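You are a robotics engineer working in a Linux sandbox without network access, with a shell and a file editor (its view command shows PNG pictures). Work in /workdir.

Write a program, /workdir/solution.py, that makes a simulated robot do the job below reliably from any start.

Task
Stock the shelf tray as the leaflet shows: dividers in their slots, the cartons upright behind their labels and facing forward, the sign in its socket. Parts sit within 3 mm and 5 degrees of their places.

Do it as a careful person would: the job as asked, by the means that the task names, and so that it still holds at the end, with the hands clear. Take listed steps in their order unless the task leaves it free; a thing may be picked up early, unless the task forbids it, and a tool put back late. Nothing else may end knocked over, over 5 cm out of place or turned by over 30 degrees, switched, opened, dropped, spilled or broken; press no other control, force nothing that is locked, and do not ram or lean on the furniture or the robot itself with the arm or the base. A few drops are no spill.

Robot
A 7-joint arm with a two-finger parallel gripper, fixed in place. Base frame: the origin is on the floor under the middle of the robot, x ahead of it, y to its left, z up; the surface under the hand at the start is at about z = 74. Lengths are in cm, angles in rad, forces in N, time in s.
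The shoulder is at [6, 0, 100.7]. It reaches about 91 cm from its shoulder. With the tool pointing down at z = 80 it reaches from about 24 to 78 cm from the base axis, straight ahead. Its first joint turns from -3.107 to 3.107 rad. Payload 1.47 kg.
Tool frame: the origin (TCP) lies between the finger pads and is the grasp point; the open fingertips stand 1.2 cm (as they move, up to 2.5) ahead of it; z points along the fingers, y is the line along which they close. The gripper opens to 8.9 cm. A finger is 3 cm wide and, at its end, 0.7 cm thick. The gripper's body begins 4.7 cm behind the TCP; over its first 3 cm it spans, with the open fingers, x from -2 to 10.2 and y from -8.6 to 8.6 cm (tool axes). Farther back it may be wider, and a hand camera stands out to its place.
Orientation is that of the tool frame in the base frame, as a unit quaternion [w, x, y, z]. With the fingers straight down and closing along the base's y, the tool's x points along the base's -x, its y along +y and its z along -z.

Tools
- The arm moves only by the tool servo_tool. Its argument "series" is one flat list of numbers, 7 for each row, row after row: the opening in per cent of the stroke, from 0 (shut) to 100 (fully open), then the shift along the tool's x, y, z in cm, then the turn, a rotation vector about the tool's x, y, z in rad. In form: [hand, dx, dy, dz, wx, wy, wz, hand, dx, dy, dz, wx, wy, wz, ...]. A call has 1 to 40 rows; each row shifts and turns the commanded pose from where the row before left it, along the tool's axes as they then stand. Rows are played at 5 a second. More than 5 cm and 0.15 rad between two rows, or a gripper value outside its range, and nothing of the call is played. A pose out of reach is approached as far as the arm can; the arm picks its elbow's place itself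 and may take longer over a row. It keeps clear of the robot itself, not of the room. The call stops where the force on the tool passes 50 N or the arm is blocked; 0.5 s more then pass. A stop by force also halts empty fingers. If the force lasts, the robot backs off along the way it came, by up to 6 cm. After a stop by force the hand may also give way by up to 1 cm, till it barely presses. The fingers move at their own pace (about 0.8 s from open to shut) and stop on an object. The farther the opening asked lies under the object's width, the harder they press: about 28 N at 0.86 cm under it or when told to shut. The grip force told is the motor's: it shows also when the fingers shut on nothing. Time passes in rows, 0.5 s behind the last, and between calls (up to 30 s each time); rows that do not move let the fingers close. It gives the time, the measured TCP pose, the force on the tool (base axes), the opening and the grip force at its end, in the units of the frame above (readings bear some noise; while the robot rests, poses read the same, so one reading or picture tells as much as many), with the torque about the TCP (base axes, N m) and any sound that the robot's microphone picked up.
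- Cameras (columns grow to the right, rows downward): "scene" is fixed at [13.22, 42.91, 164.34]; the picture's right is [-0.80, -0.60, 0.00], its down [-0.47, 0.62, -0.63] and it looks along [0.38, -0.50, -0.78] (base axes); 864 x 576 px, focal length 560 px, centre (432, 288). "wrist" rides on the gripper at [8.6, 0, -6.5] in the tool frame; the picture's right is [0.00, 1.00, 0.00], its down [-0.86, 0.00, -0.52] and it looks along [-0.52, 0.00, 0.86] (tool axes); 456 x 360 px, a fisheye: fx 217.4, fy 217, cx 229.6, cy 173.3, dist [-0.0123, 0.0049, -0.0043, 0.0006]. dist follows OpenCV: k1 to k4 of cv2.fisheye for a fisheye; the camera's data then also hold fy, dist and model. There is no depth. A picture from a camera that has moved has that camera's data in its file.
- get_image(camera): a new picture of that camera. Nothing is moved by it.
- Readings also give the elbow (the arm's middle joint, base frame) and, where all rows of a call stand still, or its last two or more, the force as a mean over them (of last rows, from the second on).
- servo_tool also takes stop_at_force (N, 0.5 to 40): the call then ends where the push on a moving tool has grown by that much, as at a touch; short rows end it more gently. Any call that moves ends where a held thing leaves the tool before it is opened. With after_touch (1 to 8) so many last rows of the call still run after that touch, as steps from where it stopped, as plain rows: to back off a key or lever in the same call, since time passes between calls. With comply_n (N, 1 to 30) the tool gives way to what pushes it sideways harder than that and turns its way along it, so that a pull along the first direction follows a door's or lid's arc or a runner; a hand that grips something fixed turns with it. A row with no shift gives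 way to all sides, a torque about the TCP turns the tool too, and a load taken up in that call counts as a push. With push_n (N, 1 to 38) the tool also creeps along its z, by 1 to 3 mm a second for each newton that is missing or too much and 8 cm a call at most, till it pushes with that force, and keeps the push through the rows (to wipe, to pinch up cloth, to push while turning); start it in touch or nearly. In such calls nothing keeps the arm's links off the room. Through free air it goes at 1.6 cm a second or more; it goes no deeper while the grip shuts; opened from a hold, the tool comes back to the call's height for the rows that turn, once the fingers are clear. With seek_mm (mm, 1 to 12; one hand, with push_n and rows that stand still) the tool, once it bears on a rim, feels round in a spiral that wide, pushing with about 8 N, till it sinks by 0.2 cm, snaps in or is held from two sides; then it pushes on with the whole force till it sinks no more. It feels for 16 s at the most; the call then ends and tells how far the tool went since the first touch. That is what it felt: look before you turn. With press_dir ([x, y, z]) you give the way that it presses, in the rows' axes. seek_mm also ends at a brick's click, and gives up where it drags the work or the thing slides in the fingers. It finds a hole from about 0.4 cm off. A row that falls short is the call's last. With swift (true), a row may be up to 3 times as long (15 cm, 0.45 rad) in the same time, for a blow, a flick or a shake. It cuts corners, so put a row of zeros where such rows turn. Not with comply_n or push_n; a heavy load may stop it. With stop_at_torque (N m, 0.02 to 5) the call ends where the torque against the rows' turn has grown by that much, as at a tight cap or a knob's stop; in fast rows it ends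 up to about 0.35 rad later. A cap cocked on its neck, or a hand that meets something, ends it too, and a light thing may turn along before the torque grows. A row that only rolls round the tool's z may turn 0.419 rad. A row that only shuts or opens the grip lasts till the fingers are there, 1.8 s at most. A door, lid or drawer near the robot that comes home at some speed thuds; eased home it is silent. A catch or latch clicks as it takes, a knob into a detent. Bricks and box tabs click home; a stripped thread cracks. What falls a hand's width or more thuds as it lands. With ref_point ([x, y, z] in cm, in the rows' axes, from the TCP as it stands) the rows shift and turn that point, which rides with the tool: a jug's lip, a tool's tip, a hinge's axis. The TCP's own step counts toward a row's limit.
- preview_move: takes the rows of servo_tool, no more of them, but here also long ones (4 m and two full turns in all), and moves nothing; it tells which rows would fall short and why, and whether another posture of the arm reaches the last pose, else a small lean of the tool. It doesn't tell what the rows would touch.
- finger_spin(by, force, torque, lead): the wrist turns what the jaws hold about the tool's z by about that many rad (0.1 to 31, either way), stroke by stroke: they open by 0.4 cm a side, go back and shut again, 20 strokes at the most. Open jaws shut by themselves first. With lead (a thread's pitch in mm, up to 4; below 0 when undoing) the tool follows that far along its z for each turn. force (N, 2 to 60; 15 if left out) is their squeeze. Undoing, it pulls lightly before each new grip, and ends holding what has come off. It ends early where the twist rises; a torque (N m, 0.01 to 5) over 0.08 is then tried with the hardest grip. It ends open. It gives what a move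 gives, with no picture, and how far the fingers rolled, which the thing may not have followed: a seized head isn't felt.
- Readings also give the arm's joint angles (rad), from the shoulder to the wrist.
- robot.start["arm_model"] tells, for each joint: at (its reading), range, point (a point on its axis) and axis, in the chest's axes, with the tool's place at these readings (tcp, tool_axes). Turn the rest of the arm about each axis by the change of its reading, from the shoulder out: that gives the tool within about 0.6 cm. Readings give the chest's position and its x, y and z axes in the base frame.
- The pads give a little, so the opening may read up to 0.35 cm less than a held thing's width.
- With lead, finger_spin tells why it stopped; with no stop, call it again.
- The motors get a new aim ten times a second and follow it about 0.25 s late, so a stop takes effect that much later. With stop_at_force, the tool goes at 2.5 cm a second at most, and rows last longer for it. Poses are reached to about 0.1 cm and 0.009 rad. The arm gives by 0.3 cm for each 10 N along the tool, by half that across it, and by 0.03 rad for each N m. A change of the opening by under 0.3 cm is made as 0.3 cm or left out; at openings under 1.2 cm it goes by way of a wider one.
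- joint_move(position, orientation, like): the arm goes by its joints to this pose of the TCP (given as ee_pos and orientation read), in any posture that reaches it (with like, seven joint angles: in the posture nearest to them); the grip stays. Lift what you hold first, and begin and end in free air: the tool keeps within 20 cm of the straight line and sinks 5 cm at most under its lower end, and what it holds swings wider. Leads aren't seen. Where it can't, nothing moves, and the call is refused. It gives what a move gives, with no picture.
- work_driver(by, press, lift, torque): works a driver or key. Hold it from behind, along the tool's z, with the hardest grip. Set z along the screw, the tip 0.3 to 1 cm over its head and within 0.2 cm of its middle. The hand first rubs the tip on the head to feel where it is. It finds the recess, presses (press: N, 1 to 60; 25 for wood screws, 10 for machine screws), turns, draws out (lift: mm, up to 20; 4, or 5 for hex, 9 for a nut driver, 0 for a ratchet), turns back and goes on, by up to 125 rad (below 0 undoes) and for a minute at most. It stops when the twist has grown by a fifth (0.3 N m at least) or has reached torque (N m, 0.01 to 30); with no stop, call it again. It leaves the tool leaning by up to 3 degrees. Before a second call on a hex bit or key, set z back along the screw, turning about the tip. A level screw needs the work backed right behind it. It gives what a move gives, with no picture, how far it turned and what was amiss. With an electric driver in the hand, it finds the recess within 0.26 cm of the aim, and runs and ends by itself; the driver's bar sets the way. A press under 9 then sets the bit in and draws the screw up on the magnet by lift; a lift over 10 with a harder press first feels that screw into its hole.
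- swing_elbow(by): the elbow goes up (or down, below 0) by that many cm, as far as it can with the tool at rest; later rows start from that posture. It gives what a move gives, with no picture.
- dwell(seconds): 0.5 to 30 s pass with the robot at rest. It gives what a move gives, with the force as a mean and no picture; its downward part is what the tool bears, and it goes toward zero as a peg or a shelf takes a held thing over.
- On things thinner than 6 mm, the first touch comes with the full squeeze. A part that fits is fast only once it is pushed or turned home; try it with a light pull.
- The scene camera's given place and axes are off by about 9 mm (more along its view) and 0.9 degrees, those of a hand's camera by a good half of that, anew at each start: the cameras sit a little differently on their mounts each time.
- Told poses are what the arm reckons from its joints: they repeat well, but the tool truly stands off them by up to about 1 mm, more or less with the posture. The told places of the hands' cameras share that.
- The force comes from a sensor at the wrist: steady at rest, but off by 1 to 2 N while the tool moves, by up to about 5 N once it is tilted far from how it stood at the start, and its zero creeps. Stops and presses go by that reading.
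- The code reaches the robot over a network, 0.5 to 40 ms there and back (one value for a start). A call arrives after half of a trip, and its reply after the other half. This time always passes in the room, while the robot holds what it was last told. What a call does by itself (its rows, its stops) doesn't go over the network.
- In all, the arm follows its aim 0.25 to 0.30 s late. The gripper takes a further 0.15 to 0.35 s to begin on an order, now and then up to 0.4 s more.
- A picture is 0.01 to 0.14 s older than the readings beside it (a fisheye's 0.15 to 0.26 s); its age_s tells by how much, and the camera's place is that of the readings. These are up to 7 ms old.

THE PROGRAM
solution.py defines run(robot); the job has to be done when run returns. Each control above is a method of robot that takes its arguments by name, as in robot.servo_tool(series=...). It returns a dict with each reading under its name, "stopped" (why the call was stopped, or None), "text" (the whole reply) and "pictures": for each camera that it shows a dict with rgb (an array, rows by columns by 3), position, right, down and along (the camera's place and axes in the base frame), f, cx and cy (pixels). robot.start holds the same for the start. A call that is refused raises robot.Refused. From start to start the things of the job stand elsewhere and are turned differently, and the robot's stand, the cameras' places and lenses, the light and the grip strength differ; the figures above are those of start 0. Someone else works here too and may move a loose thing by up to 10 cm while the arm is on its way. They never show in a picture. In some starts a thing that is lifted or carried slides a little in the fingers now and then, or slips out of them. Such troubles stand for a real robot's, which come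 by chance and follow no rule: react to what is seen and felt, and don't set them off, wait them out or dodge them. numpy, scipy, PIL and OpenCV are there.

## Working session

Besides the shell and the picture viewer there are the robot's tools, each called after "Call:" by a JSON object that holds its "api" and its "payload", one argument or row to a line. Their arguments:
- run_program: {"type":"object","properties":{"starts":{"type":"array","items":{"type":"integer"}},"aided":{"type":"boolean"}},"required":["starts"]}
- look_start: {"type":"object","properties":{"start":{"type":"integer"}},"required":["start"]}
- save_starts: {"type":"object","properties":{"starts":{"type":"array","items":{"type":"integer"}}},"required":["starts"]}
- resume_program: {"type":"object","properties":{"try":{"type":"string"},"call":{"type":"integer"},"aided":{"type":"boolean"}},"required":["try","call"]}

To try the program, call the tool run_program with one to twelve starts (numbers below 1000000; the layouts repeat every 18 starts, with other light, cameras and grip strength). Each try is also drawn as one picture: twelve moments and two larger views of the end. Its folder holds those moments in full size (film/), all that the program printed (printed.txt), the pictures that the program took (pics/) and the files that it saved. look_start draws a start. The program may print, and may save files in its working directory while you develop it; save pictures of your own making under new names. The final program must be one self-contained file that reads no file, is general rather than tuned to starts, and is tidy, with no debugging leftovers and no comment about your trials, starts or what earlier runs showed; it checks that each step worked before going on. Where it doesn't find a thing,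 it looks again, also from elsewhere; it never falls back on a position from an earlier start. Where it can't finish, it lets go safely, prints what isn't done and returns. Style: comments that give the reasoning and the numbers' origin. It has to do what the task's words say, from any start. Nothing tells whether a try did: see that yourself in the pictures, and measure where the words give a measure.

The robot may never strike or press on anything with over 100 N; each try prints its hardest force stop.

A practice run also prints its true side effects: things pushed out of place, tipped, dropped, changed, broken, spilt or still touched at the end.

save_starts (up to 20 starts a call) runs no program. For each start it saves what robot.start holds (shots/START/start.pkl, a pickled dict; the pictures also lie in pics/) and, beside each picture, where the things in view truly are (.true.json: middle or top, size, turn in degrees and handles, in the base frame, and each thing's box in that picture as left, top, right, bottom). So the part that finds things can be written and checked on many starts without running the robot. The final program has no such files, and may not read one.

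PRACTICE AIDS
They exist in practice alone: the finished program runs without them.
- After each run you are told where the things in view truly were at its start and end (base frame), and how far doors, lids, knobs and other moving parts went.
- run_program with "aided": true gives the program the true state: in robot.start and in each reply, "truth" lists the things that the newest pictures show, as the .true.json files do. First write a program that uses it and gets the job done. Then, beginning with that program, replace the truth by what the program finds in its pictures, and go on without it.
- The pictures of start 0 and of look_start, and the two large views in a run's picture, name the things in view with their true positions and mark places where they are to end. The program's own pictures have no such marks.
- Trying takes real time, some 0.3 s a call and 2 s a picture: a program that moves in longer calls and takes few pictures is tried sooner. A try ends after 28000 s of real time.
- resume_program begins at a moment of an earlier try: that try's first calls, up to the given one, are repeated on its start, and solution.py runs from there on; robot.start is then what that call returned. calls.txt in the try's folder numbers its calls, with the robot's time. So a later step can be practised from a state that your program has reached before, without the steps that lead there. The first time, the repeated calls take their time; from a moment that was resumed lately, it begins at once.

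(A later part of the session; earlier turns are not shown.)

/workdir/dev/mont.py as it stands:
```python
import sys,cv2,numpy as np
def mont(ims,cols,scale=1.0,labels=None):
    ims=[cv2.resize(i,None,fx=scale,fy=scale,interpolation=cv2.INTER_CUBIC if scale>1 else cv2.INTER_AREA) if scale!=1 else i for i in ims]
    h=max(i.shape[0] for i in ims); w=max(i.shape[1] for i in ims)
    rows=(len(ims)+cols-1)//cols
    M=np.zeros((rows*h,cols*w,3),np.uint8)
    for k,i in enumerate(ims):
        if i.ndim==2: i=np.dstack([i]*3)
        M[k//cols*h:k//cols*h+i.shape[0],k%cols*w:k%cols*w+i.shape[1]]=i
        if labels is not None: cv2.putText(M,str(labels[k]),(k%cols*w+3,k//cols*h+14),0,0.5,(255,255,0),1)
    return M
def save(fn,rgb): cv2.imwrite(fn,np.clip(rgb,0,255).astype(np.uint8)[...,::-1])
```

```bash
cd /workdir && cat src/c_vision.py
```

```text
# ------------------------------------------------------------------ vision

def sample(image, uv, how=cv2.INTER_LINEAR):
    flat = uv.reshape(-1, 2).astype(np.float32)
    rows = -(-len(flat) // 1024)  # cv2.remap takes no very long rows
    grid = np.resize(flat, (max(rows, 1), 1024, 2))
    values = cv2.remap(image, grid[..., 0], grid[..., 1], how)
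    return values.reshape(-1, *image.shape[2:])[:len(flat)].reshape(uv.shape[:-1] + image.shape[2:])


def level_grid(x0, x1, y0, y1, z, step):
    x, y = np.meshgrid(np.arange(x0, x1, step), np.arange(y0, y1, step), indexing="ij")
    return np.dstack([x, y, np.full_like(x, z)])


class View:
    """A picture of the hand's fisheye camera, with the pose it was taken from."""

    def __init__(self, picture, tool, opening, mount):
        self.picture, self.tool = picture, tool
        self.told = np.eye(4)
        axes = np.array([picture[k] for k in ("right", "down", "along")]).T
        self.told[:3, :3] = Rotation.from_matrix(axes).as_matrix()
        self.told[:3, 3] = picture["position"]
        self.remount(mount)
        self.hand = carry_boxes(tool, hand_boxes(opening, camera=False)[:-1])
        rgb = picture["rgb"].astype(np.float32)
        rows, columns = np.indices(rgb.shape[:2])
        # The image circle ends near 1.07 focal lengths; the rim is dark and soft.
        usable = np.hypot(columns - picture["cx"], rows - picture["cy"]) < 1.02 * picture["f"]
        self.usable = np.pad(usable[5:-5, 5:-5], 5).astype(np.float32)
        # The table fills most of the work area, so the median there is its colour.
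        spots = level_grid(28, 80, -60, 60, TABLE, 1.5).reshape(-1, 3)
        seen = sample(rgb, self.project(spots[self.sees(spots)]))
        self.ratio = rgb / np.median(seen if len(seen) > 50 else rgb[usable], axis=0)
        self.shades, self.grains = shades(self.ratio), {}

    def remount(self, mount):
        """`mount`: how the camera truly sits, as a screw from its told pose."""
        camera = self.told @ screw(mount)
        self.eye, self.axes = camera[:3, 3], camera[:3, :3]

    def project(self, points):
        p, local = self.picture, (points - self.eye) @ self.axes
        off = np.hypot(local[..., 0], local[..., 1]) + 1e-9
        angle = np.arctan2(off, local[..., 2])
        bent = angle * np.polyval([*p["dist"][::-1], 1], np.minimum(angle, 1.3) ** 2)
        return local[..., :2] * (bent / off)[..., None] * (p["f"], p["fy"]) + (p["cx"], p["cy"])

    def sees(self, points, others=join()):
        ok = sample(self.usable, self.project(points)) > 0.99
        ok[ok] = ~screened(points[ok], self.eye, join(self.hand, others), 0.15)
        return ok

    def edges_of(self, kind, T, others):
        """The model's edge points in sight: indices, pixels, directions across."""
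        points = apply(T, kind.points)
        index = np.flatnonzero(self.sees(points, others))
        index = index[~screened(points[index], self.eye, carry_boxes(T, kind.boxes), -0.02)]
        uv = self.project(points[index])
        way = self.project(points[index] + 0.01 * kind.ways[index] @ T[:3, :3].T) - uv
        way /= np.linalg.norm(way, axis=1, keepdims=True) + 1e-12
        return index, uv, way[:, ::-1] * (-1, 1)

    def grain(self, blur):
        """On the picture's edges, faint and strong alike, a unit vector at twice their normal's angle."""
        if blur not in self.grains:
            smooth = cv2.GaussianBlur(self.ratio, (0, 0), 1.0)
            gx, gy = (cv2.Sobel(smooth, -1, *d, scale=1 / 8) for d in ((1, 0), (0, 1)))
            xx, xy, yy = (gx * gx).sum(2), (gx * gy).sum(2), (gy * gy).sum(2)
            weight = self.usable / (cv2.dilate(xx + yy, np.ones((5, 5))) + 0.03 ** 2)
            self.grains[blur] = cv2.GaussianBlur(np.dstack([(xx - yy) * weight, 2 * xy * weight]), (0, 0), blur)
        return self.grains[blur]

    def support(self, points, ways, blur):
        """1 where an edge of the picture runs through the point that way, -1 where one crosses it."""
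        uv = self.project(points)
        way, grain = self.project(points + 0.01 * ways) - uv, sample(self.grain(blur), uv)
        x, y = way[..., 0], way[..., 1]
        return (grain[..., 0] * (y * y - x * x) - grain[..., 1] * 2 * x * y) / (x * x + y * y + 1e-12)

    def contrast(self, uv, across, reach):
        """Colour change per pixel on lines across edges, in quarter pixel steps."""
        steps = np.arange(-reach - 2, reach + 2.1, 0.25)
        along = across[:, ::-1] * (1, -1)
        lines = uv[:, None] + across[:, None] * steps[:, None]
        colour = sum(sample(self.ratio, lines + k * along[:, None], cv2.INTER_CUBIC)
                     for k in (-1.5, -0.5, 0.5, 1.5))
        return steps, np.linalg.norm(gaussian_filter1d(colour, 2.5, axis=1, order=1), axis=2)

    def snap(self, uv, across, reach):
        """How far across each point a clear edge lies; nan where there is none."""
        if len(uv) == 0:
            return np.zeros(0)
        steps, change = self.contrast(uv, across, reach)
        left, middle, right = change[:, :-2], change[:, 1:-1], change[:, 2:]
        steps = steps[1:-1]
        # Grain changes the colour by some 0.02 per pixel.
        peaks = middle * ((middle >= left) & (middle > right) & (middle > 0.04) & (abs(steps) <= reach))
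        best = (peaks * np.exp(-(steps / reach) ** 2)).argmax(1)
        a, b, c, peak = (v[np.arange(len(uv)), best] for v in (left, middle, right, peaks))
        shift = steps[best] + 0.125 * (a - c) / np.minimum(a - 2 * b + c, -1e-9)
        return np.where(peak > 0, shift, np.nan)


def gather_edges(view, kind, T, others, reach):
    """Pairs of model points and the picture's edges next to them."""
    index, uv, across = view.edges_of(kind, T, others)
    shift = view.snap(uv, across, reach)
    ok = ~np.isnan(shift)
    return kind.points[index[ok]], (uv + across * shift[:, None])[ok], across[ok], len(index)


def edge_misfit(T, views, found):
    return np.concatenate([((view.project(apply(T, points)) - uv) * across).sum(1)
                           for view, (points, uv, across, _) in zip(views, found)])


def refine(misfit, x, doubt, width):
    """Least squares that discounts misfits over `width` pixels and expects x within its `doubt`."""
    def residuals(x):
        off = misfit(x)
        return np.r_[np.sign(off) * width * np.sqrt(np.log1p((off / width) ** 2)), x / doubt]

    return least_squares(residuals, x, x_scale=np.minimum(doubt, 1), max_nfev=10).x


def borne_out(misfits, found):
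    """The share of the edge points in sight that have an edge of the picture within 0.8 pixels."""
    return (abs(misfits) < 0.8).sum() / max(sum(in_sight for *_, in_sight in found), 20)


def fit_edges(kind, place, free, views, others, reaches=(4, 2.5, 1.5)):
    """Fit the pose `place(x)` to the pictures; x are `free` numbers, each expected within about 1.

    Gives the pose and the share of the model's edges that the pictures bear out.
    """
    x = np.zeros(free)
    for reach in reaches:
        found = [gather_edges(v, kind, place(x), others, reach) for v in views]
        x = refine(lambda x, found=found: edge_misfit(place(x), views, found), x, np.ones(free), reach / 3)
    return place(x), borne_out(edge_misfit(place(x), views, found), found)


def on_table(thing):
    """Poses near the thing's own that keep it resting: shift and turn (by 10 cm of arc)."""
    spot = pose(*thing.xy, yaw=heading(thing.T))
    rest = inv(spot) @ thing.T
    return lambda x: spot @ screw([x[0], x[1], 0, 0, 0, x[2] / 10]) @ rest


def anyhow(kind, T):
    """Poses near T, shifted and turned in any way about the thing's middle."""
    middle, back = T @ kind.middle, inv(kind.middle)
    return lambda x: middle @ screw(x * (1, 1, 1, 0.15, 0.15, 0.15)) @ back


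def edge_score(kind, poses, views, others, blur):
    """For each of many poses that lie close together: how well its edges meet those in the pictures."""
    turns, score = poses[:, :3, :3].transpose(0, 2, 1), np.zeros(len(poses))
    for view in views:
        index = view.edges_of(kind, poses[len(poses) // 2], others)[0]
        points = kind.points[index] @ turns + poses[:, None, :3, 3]
        score += (view.support(points, kind.ways[index] @ turns, blur) - 0.15).sum(1)  # 0.15 is chance
    return score


def similarity(product, seen, wanted):
    """A correlation that also marks down a pattern much fainter than the wanted one."""
    return product / np.sqrt((np.maximum(seen, 0) + 0.1 * wanted) * wanted / 1.1)


def candidates(kind, views, count):
    """Likely poses: the paint is sought in the views' mean picture of its plane.

    What lies in that plane comes out sharp there, all else is smeared.
    """
    paint = kind.paint
    step = 0.3 if paint.radius < 10 else 0.5
    grid = level_grid(15, 100, -75, 75, TABLE + paint.height, step)
    points = grid.reshape(-1, 3)
    total, weights = np.zeros((len(points), 3)), np.zeros(len(points))
    for view in views:
        way = view.eye - points
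        steep = way[:, 2] / np.linalg.norm(way, axis=1)
        ok = steep > 0.55
        ok[ok] = view.sees(points[ok])
        total[ok] += sample(view.shades, view.project(points[ok])) * steep[ok, None] ** 4
        weights[ok] += steep[ok] ** 4
    seen = (total / (weights[:, None] + 1e-9)).reshape(grid.shape).astype(np.float32)
    unseen = (weights == 0).reshape(grid.shape[:2]).astype(np.float32)
    energy = (seen ** 2).sum(2)
    n = int(paint.radius / step) + 1
    x, y = np.meshgrid(*[np.arange(-n, n + 1) * step] * 2, indexing="ij")
    best, best_yaw = np.zeros(energy.shape), np.zeros(energy.shape)
    for yaw in np.arange(-paint.turn / 2, paint.turn / 2, 2 * step / paint.radius):
        c, s = np.cos(yaw), np.sin(yaw)
        colour, weight = paint.template(c * x + s * y, c * y - s * x)
        weight /= weight.sum()
        wanted = shades(colour)
        wanted[..., 0] -= (weight * wanted[..., 0]).sum()
        product = sum(cv2.filter2D(seen[..., k], -1, weight * wanted[..., k]) for k in range(3))
        spread = cv2.filter2D(energy, -1, weight) - cv2.filter2D(seen[..., 0], -1, weight) ** 2
        score = similarity(product, spread, (weight * (wanted ** 2).sum(2)).sum())
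        best_yaw[score > best] = yaw
        best = np.maximum(best, score)
    best[cv2.dilate(unseen, np.ones((9, 9))) > 0] = 0
    i, j = np.nonzero((best == maximum_filter(best, int(3 / step))) & (best > 0.3))
    order = np.argsort(-best[i, j])[:count]
    return [Thing(kind, pose(*grid[a, b, :2], TABLE, best_yaw[a, b])) for a, b in zip(i[order], j[order])]


def views_of(points, views, count):
    """The nearest views that have these points in sight."""
    views = [v for v in views if v.sees(points).mean() > 0.4]
    return sorted(views, key=lambda v: np.linalg.norm(v.eye - points.mean(0)))[:count]


def near_views(thing, views, count=4):
    return views_of(apply(thing.T, thing.kind.points), views, count)


def settle(thing, views, others, count=4):
    """Refit a resting thing; gives the share of its edges that are borne out.

    That is over 0.55 where the thing is, and under 0.45 where it is not.
    """
    views = near_views(thing, views, count)
    if not views:
        return 0.0
    place = on_table(thing)
    T, share = fit_edges(thing.kind, place, 3, views, others)
    if share < 0.7 or max(thing.kind.size[:2]) > 8:  # a long thing matches well even if off along itself
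        spans = [np.arange(-7, 8) if size > 8 or not thing.upright else np.arange(-3, 4)
                 for size in thing.kind.size[:2]] + [np.arange(-3, 4)]
        starts = 0.3 * np.array(list(itertools.product(*spans)))
        start = starts[edge_score(thing.kind, np.array([place(x) for x in starts]), views, others, 1.5).argmax()]
        wide = fit_edges(thing.kind, lambda x: place(start + x), 3, views, others)
        T, share = wide if wide[1] > share + 0.02 else (T, share)
    thing.T = T
    return share


def calibrate(tray, views, others, mount):
    """Fit the camera's seat on the hand together with the tray's pose.

    The tray stands still while the hand turns, which shows the seat's error. Views from
    two heights tell a shift from a tilt, and the known table height fixes the rest.
    """
    place, x = on_table(tray), np.r_[0, 0, 0, mount]
    doubt = np.array([30, 30, 30, 0.5, 0.5, 0.8, 0.01, 0.01, 0.01])  # told errors: 5 mm, 0.5 degrees
    for reach in (10, 10, 7, 5, 3, 2, 1.5):
        found = [gather_edges(v, TRAY, place(x), others, reach) for v in views]

        def misfit(x):
            for view in views:
                view.remount(x[3:])
            return edge_misfit(place(x), views, found)

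        # A wide search pairs many points wrongly, so it is given less say.
        x = refine(misfit, x, doubt / reach ** 1.5, reach / 3)
        off = misfit(x)
    tray.T = place(x)
    return x[3:], borne_out(off, found)


def find_leaflet(tray, views):
    """Seek the board behind the tray by its white margin on the darker table."""
    rim = [(y, 0, 0, 1) for y in range(-18, 19, 4)]
    rim += [(21 * s, z, -s, 0) for s in (-1, 1) for z in range(2, 20, 4)]
    trials = np.array([tray.T @ pose(x, y, 0, yaw * DEG) for x in np.arange(12, 34, 1.0)
                       for y in np.arange(-18, 19, 1.5) for yaw in range(-36, 37, 3)])
    score = np.zeros(len(trials))
    for view in views:
        sides = []
        for inward in (0.9, -1.5):
            points = apply(BOARD, [(0, y + inward * dy, z + inward * dz) for y, z, dy, dz in rim])
            uv = view.project(points @ trials[:, :3, :3].transpose(0, 2, 1) + trials[:, None, :3, 3])
            clear = (sample(view.usable, uv) > 0.99) & (uv[..., 1] < view.picture["cy"] + 25)  # over the fingers
            sides.append(np.where(clear, sample(view.shades[..., 0].copy(), uv), np.nan))
        score += np.nansum(np.tanh((sides[0] - sides[1]) / 0.3), axis=1)
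    leaflet = Thing(LEAFLET, trials[score.argmax()])
    leaflet.T, share = fit_edges(LEAFLET, on_table(leaflet), 3, views, join(), (9, 6, 4, 2))
    return leaflet, share


def orient(carton, views, others):
    """Of the eight ways in which a carton can fill its outline, the one that its print bears out.

    Gives that pose, how well the print then agrees (1 at best), and its lead over the next way.
    """
    kind, trials = carton.kind, []
    for yaw, roll in itertools.product(np.arange(4) * np.pi / 2, (0, np.pi)):
        T = carton.T @ kind.middle @ pose(yaw=yaw, roll=roll) @ inv(kind.middle)
        points, outward, sums = apply(T, kind.skin), kind.outward @ T[:3, :3].T, np.full(3, 1e-6)
        for view in views:
            way = view.eye - points
            frontal = (way * outward).sum(1) / np.linalg.norm(way, axis=1)
            ok = frontal > 0.2
            ok[ok] = view.sees(points[ok], others)
            seen, wanted = tints(sample(view.ratio, view.project(points[ok]))), kind.tints[ok]
            sums += [frontal[ok] @ (a * b).sum(1) for a, b in ((seen, wanted), (seen, seen), (wanted, wanted))]
        # Glare pales the print, so a third of its full hue already speaks for it.
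        trials.append((sums[0] - sums[2] / 3, similarity(*sums), T))
    (best, agreement, T), (second, _, _) = sorted(trials, key=lambda trial: -trial[0])[:2]
    return T, agreement, best - second


def stray_lines(views, things, xy):
    """Straight edges round a spot that no known thing explains, as pairs of points; the surest first.

    A line in one picture leaves the heights of its two ends open. The other pictures decide them.
    """
    known, lines = boxes_of(things), []
    grid = level_grid(xy[0] - 20, xy[0] + 20, xy[1] - 20, xy[1] + 20, TABLE + 5, 0.12).astype(np.float32)
    along = np.linspace(0.05, 0.95, 12)[:, None]
    heights = TABLE + np.mgrid[0.3:18:0.3, 0.3:18:0.3].reshape(2, -1, 1)
    views = [v for v in views if v.sees(grid[::40, ::40].reshape(-1, 3)).mean() > 0.2]
    views = sorted(views, key=lambda v: np.linalg.norm(v.eye[:2] - xy))[:10]
    for view in views[:4]:
        flat = sample(view.ratio.min(2), view.project(grid))  # free of the fisheye's bend
        segments = cv2.createLineSegmentDetector().detect((130 * flat).clip(0, 255).astype(np.uint8))[0]
        explained = np.zeros_like(view.usable)
        for thing in things:
            for u, v in view.edges_of(thing.kind, thing.T, boxes_of(things, thing))[1].round().astype(int):
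                cv2.circle(explained, (int(u), int(v)), 3, 1, -1)
        for ends in [] if segments is None else sample(grid, segments.reshape(-1, 2, 2)):
            points = ends[0] + along * (ends[1] - ends[0])
            if np.linalg.norm(ends[1] - ends[0]) < 3.5 or not view.sees(points).all():
                continue
            if sample(explained, view.project(points)).mean() > 0.8:
                continue
            a, b = view.eye + (ends - view.eye)[:, None] * (heights - view.eye[2]) / (TABLE + 5 - view.eye[2])
            length = np.linalg.norm(b - a, axis=1)
            points, ways = a[:, None] + along * (b - a)[:, None], (b - a)[:, None]
            score = sum(v.support(points, ways, 0.8).mean(1).clip(0) ** 2 for v in views if v is not view)
            score = score * (length < 17)  # no part has a longer edge
            k = score.argmax()
            if inside(points[k], known, 0.4).mean() < 0.5 and points[k, :, 2].max() > TABLE + 0.7:
                lines.append((score[k] * min(length[k], 9), a[k], b[k]))
    return [line[1:] for line in sorted(lines, key=lambda line: -line[0])]


def hang(kind, line, views, others):
    """The two best poses that have one of the thing's long edges on this line."""
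    frame, trials = line_frame(*line), []
    for spine, roll in itertools.product(kind.spines, range(0, 360, 8)):
        spare = np.linalg.norm(spine[1] - spine[0]) - np.linalg.norm(line[1] - line[0])
        rolled = pose(roll=roll * DEG) @ inv(line_frame(*spine))
        poses = np.array([frame @ pose(x) @ rolled for x in np.arange(-abs(spare) / 2 - 0.5, abs(spare) / 2 + 0.6, 0.3)])
        if spare > -1 and max(lowest(carry_boxes(T, kind.boxes)) for T in poses[[0, -1]]) > TABLE - 1:
            score = edge_score(kind, poses, views, others, 0.8)
            trials.append((score.max(), poses[score.argmax()]))
    return [T for _, T in sorted(trials, key=lambda trial: -trial[0])[:2]]
```

```bash
cd /workdir && cat src/e_scene.py src/f_plan.py
```

```text
# ------------------------------------------------------------------- scene

GROUND = box(10, 120, -90, 90, TABLE - 5, TABLE)
HIGH = TABLE + 29  # the leaflet, at 26.5, is the tallest thing
ALL_ROUND = np.array([-140, -70, 0, 70, 140]) * DEG


class Scene:
    """What stands where, kept up to date with the hand camera."""

    def __init__(self, arm):
        self.arm, self.mount = arm, np.zeros(6)
        self.tray, self.leaflet, self.parts = None, None, []
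        self.surveys, self.calibrated = 0, False
        self.last_seen = []  # spots where parts went missing
        self.feet = []       # spots where things have stood on the table

    def boxes(self, *but):
        return boxes_of([self.tray, self.leaflet, *self.parts], *but)

    def missing(self):
        return [kind for kind in PARTS if sum(t.kind is kind for t in self.parts) < kind.count]

    def lose(self, thing, xy):
        self.parts.remove(thing)
        self.last_seen.append(xy)

    def in_tray(self, xy):
        x, y, _ = apply(inv(self.tray.T), (*xy, TABLE))
        return bool((abs(x) < 8.3 and abs(y) < 14.6) or np.hypot(x - SOCKET, y) < 1)

    def look(self):
        picture = self.arm.picture()
        return View(picture, self.arm.tool, self.arm.opening, self.mount)

    def tour(self, poses):
        """Pictures from those of the poses that the open hand can get to."""
        views, obstacles = [], self.boxes()
        for T in poses:
            if gap(carry_boxes(T, hand_boxes(Arm.STROKE)), obstacles) >= 3 and self.arm.posture(T, obstacles) is not None:
                self.arm.travel(T, obstacles)
                if self.arm.asked < Arm.STROKE:
                    self.arm.grip(Arm.STROKE)
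                views.append(self.look())
        return views

    def overview(self):
        """Two arcs of views that cover the arm's reach; each time from new places."""
        self.surveys += 1
        shift, (x, y, _) = 11 * np.sin(2.4 * (self.surveys - 1)), self.arm.joints.points[0]
        poses = []
        for reach, tilt, azimuths in ((56, 35, (-44, -22, 0, 22, 44)), (42, 8, (48, 24, 0, -24, -48))):
            for azimuth in np.add(azimuths, shift) * DEG:
                poses.append(hand_pose(x + reach * np.cos(azimuth), y + reach * np.sin(azimuth),
                                       HIGH, azimuth, tilt * DEG))
        return self.tour(poses)

    def round_about(self, xy, yaws=ALL_ROUND, height=22, tilt=10 * DEG):
        """Pictures of a spot of the table from these sides. At 22 the hand clears every part."""
        poses = []
        for yaw in yaws:
            T = hand_pose(0, 0, TABLE + height, yaw, tilt)
            eye, along = apply(T, (8.6, 0, -6.5)), T[:3, :3] @ (-0.52, 0, 0.86)  # as the camera is mounted
            T[:2, 3] = xy - (eye + along * (TABLE + 4 - eye[2]) / along[2])[:2]
            poses.append(T)
        return self.tour(poses)

    def survey(self):
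        """Look the table over: find the tray and the leaflet, and account for every part."""
        views = self.overview()
        if not (self.tray and self.follow_tray(views, 0.4)):
            self.find_tray(views)
        leaflet, share = find_leaflet(self.tray, views)
        if share > 0.5:
            self.leaflet = leaflet
        elif not self.leaflet:
            raise Trouble("the leaflet was not found")
        close = self.round_about(self.tray.xy)
        views += close
        if self.calibrated:
            self.follow_tray(close, 0.1)
        else:
            self.seat_camera(self.tray, close + near_views(self.tray, views[:-len(close)]), views)
        for thing in list(self.parts):
            # A divider can't stray in its slot, and cartons would hide it there.
            if not (thing.kind is DIVIDER and thing.home is not None) and not self.confirm(thing, views):
                self.lose(thing, thing.xy)
        self.search(views)
        if not self.calibrated and not self.missing():  # only now is it safe to fly low
            low = self.round_about(self.tray.xy, -ALL_ROUND, 11)
            self.calibrated = self.seat_camera(self.tray, close + low, views + low)
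            for thing in self.parts:
                self.confirm(thing, views)
        points = corners(self.boxes(self.leaflet)).reshape(-1, 3)
        self.feet += list(points[points[:, 2] < TABLE + 0.1, :2])
        for carton in [t for t in self.parts if not t.faced]:
            self.find_front(carton)

    def move_tray(self, T):
        for thing in self.parts:
            if self.in_tray(thing.xy):
                thing.T = T @ inv(self.tray.T) @ thing.T
        self.tray.T = T

    def follow_tray(self, views, noise):
        """Refit the tray, which is loose; a change within the fit's noise is not taken over."""
        tray = Thing(TRAY, self.tray.T)
        found = settle(tray, views, self.boxes(self.tray), 5) > 0.5
        shift, turn = apart(tray.T, self.tray.T)
        if found and shift + 10 * turn > noise:
            self.move_tray(tray.T)
        return found

    def seat_camera(self, tray, views, all_views):
        tray = Thing(TRAY, tray.T)
        mount, share = calibrate(tray, views, self.boxes(self.tray), self.mount)
        if share > 0.6:
            self.tray, self.mount = self.tray or tray, mount
            self.move_tray(tray.T)
        for view in all_views + views:
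            view.remount(self.mount)
        return share > 0.6

    def find_tray(self, views):
        self.calibrated = False
        for tray in candidates(TRAY, views, 4):
            near = near_views(tray, views, 7)
            if near and self.seat_camera(tray, near, views):
                return
        raise Trouble("the tray was not found")

    def read_print(self, thing, views):
        """How well a carton's print agrees; where it clearly shows the front, that is taken over."""
        if thing.kind not in CARTONS:
            return 1.0
        T, agreement, lead = orient(thing, near_views(thing, views, 6), self.boxes(thing))
        if lead > 3 or not thing.faced:  # the smallest mark, the honeycomb, gives 3 in one good view
            thing.T, thing.faced = T, lead > 3
        return agreement

    def confirm(self, thing, views):
        """Is it still about there? If so, its pose is brought up to date."""
        before, faced = thing.T, thing.faced
        if settle(thing, views, self.boxes(thing)) > 0.5:
            shift, turn = apart(before, thing.T)
            if thing.kind in CARTONS and (shift > 1 or turn > 10 * DEG):
                thing.faced = False  # once moved, it may have been turned by any angle
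            if self.read_print(thing, views) > 0.3:
                return True
        thing.T, thing.faced = before, faced
        return False

    def admit(self, found, views):
        """Add the best of these (share of edges, thing) to the parts; gives whether there were any."""
        count = len(self.parts)
        rated = [(share * self.read_print(thing, views), thing) for share, thing in found if share > 0.55]
        for rating, thing in sorted(rated, key=lambda r: -r[0]):
            # It must rest on something, and not inside it.
            if rating > 0.42 and thing.kind in self.missing() and abs(gap(thing.boxes, join(self.boxes(), GROUND))) < 0.35:
                self.parts.append(thing)
        return len(self.parts) > count

    def search(self, views):
        """Seek the parts that are not accounted for: first upright, then any way up."""
        while self.missing() and self.search_upright(views):
            pass  # each find explains what hid another
        spots = self.last_seen[::-1] + [np.array([x, y]) for x in (42, 68) for y in (0, -32, 32)]
        for xy in spots:
            if self.missing():
                views += self.round_about(xy, ALL_ROUND + 15 * DEG * np.sin(self.surveys))
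                self.search_upright(views)
            while self.missing() and self.search_fallen(views, xy):
                pass
        if not self.missing():
            self.last_seen = []

    def search_upright(self, views):
        found = []
        for kind in self.missing():
            for thing in [Thing(kind, self.tray.T @ P) for P in places(kind)] + candidates(kind, views, kind.count + 3):
                thing.T[2, 3] = TABLE + FLOOR * self.in_tray(thing.xy)
                if gap(thing.boxes, self.boxes()) > -1:
                    found.append((settle(thing, views, self.boxes()), thing))
        return self.admit(found, views)

    def search_fallen(self, views, xy):
        things, found = [self.tray, self.leaflet, *self.parts], []
        for line in stray_lines(views, things, xy)[:8]:
            near = views_of(np.linspace(*line, 5), views, 6)
            others = boxes_of(t for t in things if np.linalg.norm(t.xy - line[0][:2]) < 35)
            for kind in self.missing() if len(near) > 2 else []:
                for start in hang(kind, line, near, others):
                    T, share = fit_edges(kind, anyhow(kind, start), 6, near, others)
                    afloat = lowest(carry_boxes(T, kind.boxes)) - TABLE
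                    found.append((share, Thing(kind, raised(T, -afloat) if abs(afloat) < 0.3 else T)))
        return self.admit(found, views)

    def find_front(self, carton):
        """The cough carton's lid looks alike both ways round, so its sides must be seen."""
        views = []
        for yaw in heading(carton.T) + np.array([0, 180, 40, 220, -40, 140]) * DEG:
            if not carton.faced:
                views += self.round_about(carton.xy, [yaw], tilt=0)
                self.read_print(carton, views)

    def check_round(self, view, xy, but):
        """Make sure that the loose parts in plain sight near a spot have not been moved."""
        for thing in self.parts:
            if thing is not but and thing.home is None and np.linalg.norm(thing.xy - xy) < 15:
                self.check(thing, view, 60, 0.4)

    def check(self, thing, view, enough, least):
        """If `enough` of its edge points are in sight, at `least` this share must be where expected."""
        others = self.boxes(thing)
        if len(view.edges_of(thing.kind, thing.T, others)[0]) > enough:
            T, share = fit_edges(thing.kind, on_table(thing), 3, [view], others)
            if share < least or apart(T, thing.T)[0] > 0.6:
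                raise Trouble(f"a {thing.kind.name} is not where it was")


# ---------------------------------------------------------------- planning

# In the thing's frame, T is the tool and `lever` leads from the pinch to the thing's middle.
# Backed off by `standoff`, the hand is well clear of the thing.
Grasp = namedtuple("Grasp", "T width lever standoff cost")
Move = namedtuple("Move", "cost thing grasp opening goal")
SLACKS = (1.1, 0.75, 0.5, 0.35, 0.22)  # room to leave beside each pad; two rows of cartons are only 1.75 apart
STEEPEST = 62 * DEG                    # lets a lying thing be turned upright in one grip


@functools.lru_cache(None)
def grasps(kind):
    """All ways to take a thing, with the pads 1.4 cm past the point of the pinch."""
    found = []
    for (frame, width, cost), yaw, tilt in itertools.product(kind.pinches, (0, np.pi), range(-180, 180, 12)):
        T = frame @ hand_pose(0, 0, 0, yaw, tilt * DEG) @ pose(z=1.4 - fingertip(width))
        hand = hand_boxes(width + 2 * SLACKS[-1])
        gaps = np.array([gap(carry_boxes(backed(T, d), hand), kind.boxes) for d in range(11)])
        if gaps.min() > 0.2 and gaps[-1] > 2.4:
            found.append(Grasp(T, width, (kind.middle - frame)[:3, 3], max(6, (gaps > 2.4).argmax()), cost))
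    return found


def room(T, opening, obstacles):
    """The hand's least clearance round T: empty, it comes and goes along its fingers; loaded, plumb."""
    poses = [raised(backed(T, d), h) for d in (0, 4, 8) for h in (0, 3, 6, 10)]
    return gap(swept(hand_boxes(opening), poses), obstacles, 1.0)


def widest(T, width, obstacles):
    """The opening that leaves the fingers as much room outside as inside, and that room."""
    slack, outside = max(((s, room(T, width + 2 * s, obstacles)) for s in SLACKS), key=min)
    return width + 2 * slack, min(slack, outside)


class Planner:
    """Chooses how to take a thing and where to put it, so that the hand touches nothing else."""

    def __init__(self, scene):
        self.scene, self.arm = scene, scene.arm

    def strain(self, T, obstacles):
        """A cost for the arm's posture at T and at carrying height over it; endless if out of reach."""
        cost = 0.0
        for height in (0, 14):
            angles = self.arm.posture(raised(T, height), obstacles)
            if angles is None:
                return np.inf
            cost += 1.5 * max(0, 0.4 - angles[5])  # a straight wrist has to whirl round to lean sideways
        return cost

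    def best_move(self, thing, goals, without=()):
        """The best way to bring a thing to one of the goals, or None."""
        obstacles = join(self.scene.boxes(thing, *without), GROUND)
        loose = boxes_of(self.scene.parts, thing, *without)
        goals = [G for G in goals if gap(carry_boxes(G, thing.kind.boxes), loose) > -0.05]
        ways = grasps(thing.kind)

        def awkward(T, grasp):
            """Leaning costs, and so does a weight that hangs to the side of the pinch."""
            leaning = lean(T @ grasp.T)
            return 2 * leaning ** 2 + 0.25 * np.linalg.norm(T[:2, :3] @ grasp.lever) if leaning < STEEPEST else np.inf

        @functools.lru_cache(None)
        def picking(number):
            grasp = ways[number]
            pick, tight = thing.T @ grasp.T, grasp.width + 2 * SLACKS[-1]
            if room(pick, tight, obstacles) < 0.17:
                return np.inf, None
            opening, spare = widest(pick, grasp.width, obstacles)
            return 3 * (1 - spare) + self.strain(pick, obstacles), opening

        best = Move(np.inf, thing, None, None, None)
        options = [(grasp.cost + awkward(thing.T, grasp) + awkward(goal, grasp), number, goal)
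                   for number, grasp in enumerate(ways) if lean(thing.T @ grasp.T) < STEEPEST for goal in goals]
        for cost, number, goal in sorted(options, key=lambda option: option[0]):
            if cost >= best.cost:
                break
            grasp, (pick_cost, opening) = ways[number], picking(number)
            put = goal @ grasp.T
            spare = room(put, grasp.width + 2 * SLACKS[-1], obstacles) if cost + pick_cost < best.cost else -1
            if spare > 0.05:
                # The camera sees best from the far side, and the wrist is then far from its limit.
                cost += pick_cost + 2 * max(0, 0.6 - spare) + 6 * max(0, 0.3 - spare) + 0.2 * (1 - np.cos(hand_yaw(put)))
                cost += self.strain(put, obstacles) if cost < best.cost else 0
                if cost < best.cost:
                    best = Move(cost, thing, grasp, opening, goal)
        return best if best.grasp else None

    def free_spots(self, near, obstacles):
        """Roomy spots within easy reach. The table is known to lie between where things have stood."""
        sides = ConvexHull(self.scene.feet).equations
        spots = level_grid(25, 75, -60, 60, TABLE, 2.5).reshape(-1, 3)
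        spots = spots[(spots[:, :2] @ sides[:, :2].T + sides[:, 2]).max(1) < -2.5]
        post, ranked = box(0, 0.1, 0, 0.1, 0, 15), []
        for spot in (pose(*s) for s in spots):
            clear = gap(carry_boxes(spot, post), obstacles, 9)
            if clear > 4.5 and 32 < self.arm.joints.bearing(spot)[1] < 62:
                ranked.append((0.04 * np.linalg.norm(spot[:2, 3] - near) - clear, spot))
        chosen = []
        for _, spot in sorted(ranked, key=lambda r: r[0]):
            if all(apart(spot, other)[0] > 6 for other in chosen):
                chosen.append(spot)
        return chosen[:6]

    def parkings(self, thing, stands, without=()):
        """Spot by spot, the poses in which a thing may be left."""
        obstacles = self.scene.boxes(thing, *without)
        for stand, spot in itertools.product(stands, self.free_spots(thing.xy, obstacles)):
            goals = [spot @ pose(yaw=turn * DEG) @ stand for turn in sorted(range(-180, 180, 30), key=abs)]
            yield [G for G in goals if gap(carry_boxes(G, thing.kind.boxes), obstacles) > 1.5]

    def park(self, thing, wanted, without=(), stand=0):
        """A move to a free spot, such that `wanted` holds of the thing standing there."""
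        for goals in self.parkings(thing, [thing.kind.stands[stand]], without):
            while move := self.best_move(thing, goals, without):
                if wanted(Thing(thing.kind, move.goal)):
                    return move
                goals = [G for G in goals if G is not move.goal]
        return None

    def set_up(self, thing, without=(), stands=None):
        """A move toward having a fallen thing upright: at once, or by way of its other stands."""
        for stand in range(stands or len(thing.kind.stands)):
            def wanted(parked, stand=stand):
                return stand == 0 or self.set_up(parked, [thing, *without], stand)

            if move := self.park(thing, wanted, without, stand):
                return move
        return None

    def fits(self, hold, goal):
        """Can the held thing be set down at the goal as it sits in the fingers?"""
        T, obstacles = goal @ inv(hold.T), join(self.scene.boxes(hold.thing), GROUND)
        return (lean(T) < STEEPEST and room(T, hold.grasp.width + 2 * SLACKS[-1], obstacles) > 0
                and self.strain(T, obstacles) < np.inf)

    def refuge(self, hold, first):
        """Where to set down a held thing that can't be brought to its goal, or None."""
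        goals = itertools.chain(first, *self.parkings(hold.thing, hold.thing.kind.stands))
        return next((G for G in goals if self.fits(hold, G)), None)

    def toward(self, things, goals, without=()):
        """Bring one of the things to a goal, or else to a free spot where it can be taken anew."""
        moves = [m for m in (self.best_move(t, goals, without) for t in things if t.upright) if m]
        if moves:
            return min(moves, key=lambda m: m.cost)
        for thing in things:
            def wanted(parked, thing=thing):
                return self.best_move(parked, goals, [thing, *without])

            if move := self.park(thing, wanted, without) if thing.upright else self.set_up(thing, without):
                return move
        return None

    def next_move(self, things, goals, movable):
        """A move toward having one of the things at a goal; if need be, of what is in the way."""
        if move := self.toward(things, goals):
            return move
        spots = [t.xy for t in things] + [G[:2, 3] for G in goals]
        blockers = sorted((t for t in movable if t not in things),
                          key=lambda t: np.linalg.norm(spots - t.xy, axis=1).min())[:5]
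        for cleared in [[t] for t in blockers] + [blockers]:
            if self.toward(things, goals, cleared):
                for blocker in cleared:
                    if move := self.park(blocker, lambda parked: np.linalg.norm(spots - parked.xy, axis=1).min() > 12):
                        return move
        return None
```

```bash
cd /workdir && cat dev/debug.py dev/lib.py sum.sh lg.sh; ls runs dev
```

```text
# ======== development logging (never in the final file) ========
import pickle, time, traceback
np.set_printoptions(precision=2, suppress=True, linewidth=170)
_LOG = open('log.txt', 'w'); _VIEWS = []; _S = {}
def L(*a):
    print(f"[{_S.get('n',0)} t={_S.get('t',0):.0f} cpu={time.process_time():.0f}]", *a, file=_LOG, flush=True)
def _p(T): return f"({T[0,3]:.2f},{T[1,3]:.2f},{T[2,3]:.2f} y{heading(T)/DEG:.1f} l{min(lean(T),np.pi-lean(T))/DEG:.1f})"
class _Robot:
    def __init__(s, r): s.r = r; s.start = r.start; s.Refused = r.Refused
    def __getattr__(s, name):
        f = getattr(s.r, name)
        def g(**k):
            r = f(**k); _S['n'] = _S.get('n', 0) + 1; _S['t'] = r.get('t') or _S.get('t', 0)
            if r.get('truth'): _S['truth'] = r['truth']
            if name != 'get_image': _S['last'] = r
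            if name == 'swing_elbow': L('   swing', r['ee_pos'], np.array(r['joint angles']), r['stopped'])
            if name == 'servo_tool':
                L('   servo', len(k['series']) // 7, 'F' if 'stop_at_force' in k else '', r['ee_pos'], 'f', r['ft_force'], 'g', r['grip_width'], r['grip_force'], 'q', np.array(r['joint angles']), (r['stopped'] or '')[:70], 'SOUND' + r['text'].split('sound')[1][:60] if 'sound' in r['text'] else '')
            return r
        return g
def _wrap(cls, name, before=None, after=None):
    f = getattr(cls, name)
    def g(*a, **k):
        if before: before(*a, **k)
        r = f(*a, **k)
        if after: after(r, *a, **k)
        return r
    setattr(cls, name, g)
def _state(sc): return [(t.kind.name, t.T.copy(), t.home) for t in (sc.tray, sc.leaflet, *sc.parts) if t]
def _look(v, sc):
    _VIEWS.append(dict(pic=v.picture, tool=v.tool, opening=sc.arm.opening, mount=sc.mount.copy(), state=_state(sc), truth=_S.get('truth'), n=_S['n'])); _S['truth'] = None
    L('  view', len(_VIEWS) - 1)
def _err(t):
    tr = _VIEWS[-1]['truth'] or []
    c = apply(t.T, (0, 0, t.kind.size[2] / 2))
    e = [(*(c - q['centre']), wrap(heading(t.T) - (q['yaw'] + 90) * DEG) / DEG) for q in tr if t.kind.name in q['name'] and np.linalg.norm(c - q['centre']) < 3]
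    return 'err' + str(np.array(e[0])) if e else ''
_wrap(Scene, 'look', after=_look)
def _rel(s, t): return f'{t.kind.name[:3]}' + (str(min(((inv(s.tray.T @ P) @ t.T)[:2, 3] for P in places(t.kind)), key=np.linalg.norm)) if s.in_tray(t.xy) and t.upright else _p(t.T))
_wrap(Scene, 'survey', after=lambda r, s: L('SURVEY', 'tray', _p(s.tray.T), 'mount', s.mount[:3], s.mount[3:] / DEG, 'missing', [k.name for k in s.missing()], '\n', *[_rel(s, t) for t in s.parts]))
_wrap(Scene, 'seat_camera', after=lambda r, s, t, v, a: L('  seat', r, len(v), _p(s.tray.T) if s.tray else '', s.mount[:3], s.mount[3:] / DEG))
_wrap(Scene, 'lose', before=lambda s, t, xy: L('LOST', t.kind.name, _p(t.T)))
_wrap(Scene, 'admit', after=lambda r, s, f, v: L('  admit', r, *[f'{t.kind.name[:3]} {sh:.2f}{_p(t.T)}{"*" * (t in s.parts)}' for sh, t in sorted(f, key=lambda f: -f[0])[:5]]) if s.surveys > 1 or s.missing() else 0)
_se = settle
def settle(thing, views, others, *a):
    r = _se(thing, views, others, *a)
    if len(views) == 1 or (thing.home is not None and r < .6): L('  settle', thing.kind.name[:5], f'{r:.2f}', _p(thing.T), _err(thing) if len(views) == 1 else '')
    return r
_or = orient
def orient(c, views, others):
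    r = _or(c, views, others)
    if len(views) == 1: L('  print', f'{r[1]:.2f} {r[2]:.1f}', 'TURNED' if apart(r[0], c.T)[1] > .1 else '')
    return r
_wrap(Job, 'take', before=lambda j, m: L('MOVE', m.thing.kind.name, _p(m.thing.T), '->', _p(inv(j.scene.tray.T) @ m.goal) if j.scene.in_tray(m.goal[:2, 3]) else 'PARK' + _p(m.goal), f'cost {m.cost:.2f} open {m.opening:.1f} grasp', _p(m.grasp.T)))
_wrap(Job, 'lower', after=lambda r, j, g: L('  lowered', (inv(g) @ j.arm.tool @ j.hold.T)[:3, 3]))
_wrap(Job, 'stands_at', after=lambda r, j, g: L('  EARLY', r, (inv(g) @ j.hold.thing.T)[:3, 3], [f'{f[0][1]:.2f}' for f in _S['fits'][-2:]], _err(j.hold.thing)))
_wrap(Job, 'way_off', after=lambda r, j, f, t, g: L('  PROBE', f, t, '->', r))
_wrap(Job, 'put', after=lambda r, j, g: L('  placed', *[(t.home, (inv(g) @ t.T)[:2, 3]) for t in j.scene.parts if apart(t.T, g)[0] < 2]))
_fe = fit_edges
def fit_edges(kind, place, free, views, others, *a):
    r = _fe(kind, place, free, views, others, *a); _S.setdefault('fits', []).append((r, place(np.zeros(free)))); del _S['fits'][:-3]
    if kind is TRAY: L('  trayfit', len(views), f'{r[1]:.2f} {apart(r[0], place(np.zeros(free)))[0]:.2f}')
    return r
_ti = Trouble.__init__
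def _tinit(s, m): L('TROUBLE', m, [f'{f[0][1]:.2f}' for f in _S.get('fits', [])[-1:]]); _ti(s, m)
Trouble.__init__ = _tinit
_run = run
def run(robot):
    try: _run(_Robot(robot))
    except Exception: L(traceback.format_exc()); print(traceback.format_exc()[-600:])
    finally:
        L('END'); pickle.dump(dict(views=_VIEWS, start={k: v for k, v in robot.start.items() if k != 'pictures'}), open('views.pkl', 'wb'))
import sys,pickle,glob,time,json
sys.path.insert(0,'/workdir/dev')
from mont import *
exec(''.join(open(f).read() for f in sorted(glob.glob('/workdir/src/[a-y]_*.py'))))
np.set_printoptions(precision=2,suppress=True,linewidth=170)
def toolT(ee):
    T=np.eye(4); q=ee[1]; T[:3,:3]=Rotation.from_quat([*q[1:],q[0]]).as_matrix(); T[:3,3]=ee[0]; return T
def oldviews(run):
    L=[p for p in pickle.load(open(f'/workdir/runs/{run}/log.pkl','rb')) if p['cam']=='wrist']
    T={}
    for p in L:
        for t in p.get('truth') or []: T[tuple(t['centre'])]=t
    return [View(p,toolT(p['ee']),p['grip'],np.zeros(6)) for p in L],list(T.values())
def draw(v,things,k=2,hand=False):
    im=cv2.resize(v.picture['rgb'],None,fx=k,fy=k,interpolation=cv2.INTER_CUBIC)
    for t in things:
        _,uv,_=v.edges_of(t.kind,t.T,boxes_of(things,t))
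        for u,w in ((uv+.5)*k-.5).round().astype(int): cv2.circle(im,(int(u),int(w)),1,(255,0,0),-1)
    if hand:
        for a,b in box_edges(v.hand):
            uv=((v.project(np.linspace(a,b,12))+.5)*k-.5).round().astype(np.int32); cv2.polylines(im,[uv],False,(0,255,0),1)
    return im
KINDS={k.name:k for k in (TRAY,LEAFLET)+PARTS}
_C={}
def load(run):
    if run not in _C: _C[run]=pickle.load(open(f'/workdir/runs/{run}/views.pkl','rb'))
    return _C[run]
def getview(run,i):
    d=load(run)['views'][i]; v=View(d['pic'],d['tool'],d['opening'],d['mount']); v.d=d
    v.things=[Thing(KINDS[n],T.copy()) for n,T,r in d['state']]; return v
def show(items,cols=3,k=1,overlay=False,fn='/workdir/pics/a.png'):
    ims=[]
    for run,i in items:
        v=getview(run,i); ims.append(draw(v,v.things if overlay else [],k)[:int(310*k)])
    save(fn,mont(ims,cols,1,[f'{r[-7:]} {i}' for r,i in items]))
#!/bin/bash
for r in /workdir/runs/$1*; do echo "== $(basename $r) moves $(grep -c MOVE $r/log.txt) $(tail -1 $r/log.txt)"; grep -E -e 'TROUBLE|SOUND|EARLY|PROBE|LOST|PARK|TURNED|Error|left the' $r/log.txt | sed 's/ cpu=[0-9]*//' | cut -c1-200 | head -${2:-12}; done
#!/bin/bash
# lg.sh run from to [pattern to drop]
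awk -v a=$2 -v b=$3 -F'[][ ]' '$2+0>=a && $2+0<=b' /workdir/runs/$1/log.txt | grep -v -E "${4:-XXXX}" | sed -e 's/ cpu=[0-9]*//' -e 's/ q \[.*\] / /' | cut -c1-${5:-150}
dev:
ba.py
base.py
cal5.npy
cam.py
cart.py
debug.py
efit.py
leaf.py
leafM.npy
lib.py
lines.py
mont.py
only_survey.py
stray.py
t1.py
t2.py
t3.py
t30.py
t31.py
t32.py
t33.py
t34.py
t35.py
t36.py
t37.py
t38.py
t39.py
t4.py
t40.py
t41.py
t42.py
t43.py
t44.py
t45.py
t46.py
t5.py
t6.py
tray.pkl
tray.py
tray2.pkl

runs:
002_start15
003_start15
004_start5
005_start5
006_start0
006_start1
006_start2
006_start3
007_start0
008_start0
009_start1
009_start2
009_start3
009_start5
010_start10
010_start4
010_start6
010_start7
010_start8
010_start9
011_start11
011_start12
011_start13
011_start14
011_start15
011_start16
011_start17
012_start12
012_start13
012_start14
012_start15
012_start7
012_start9
```

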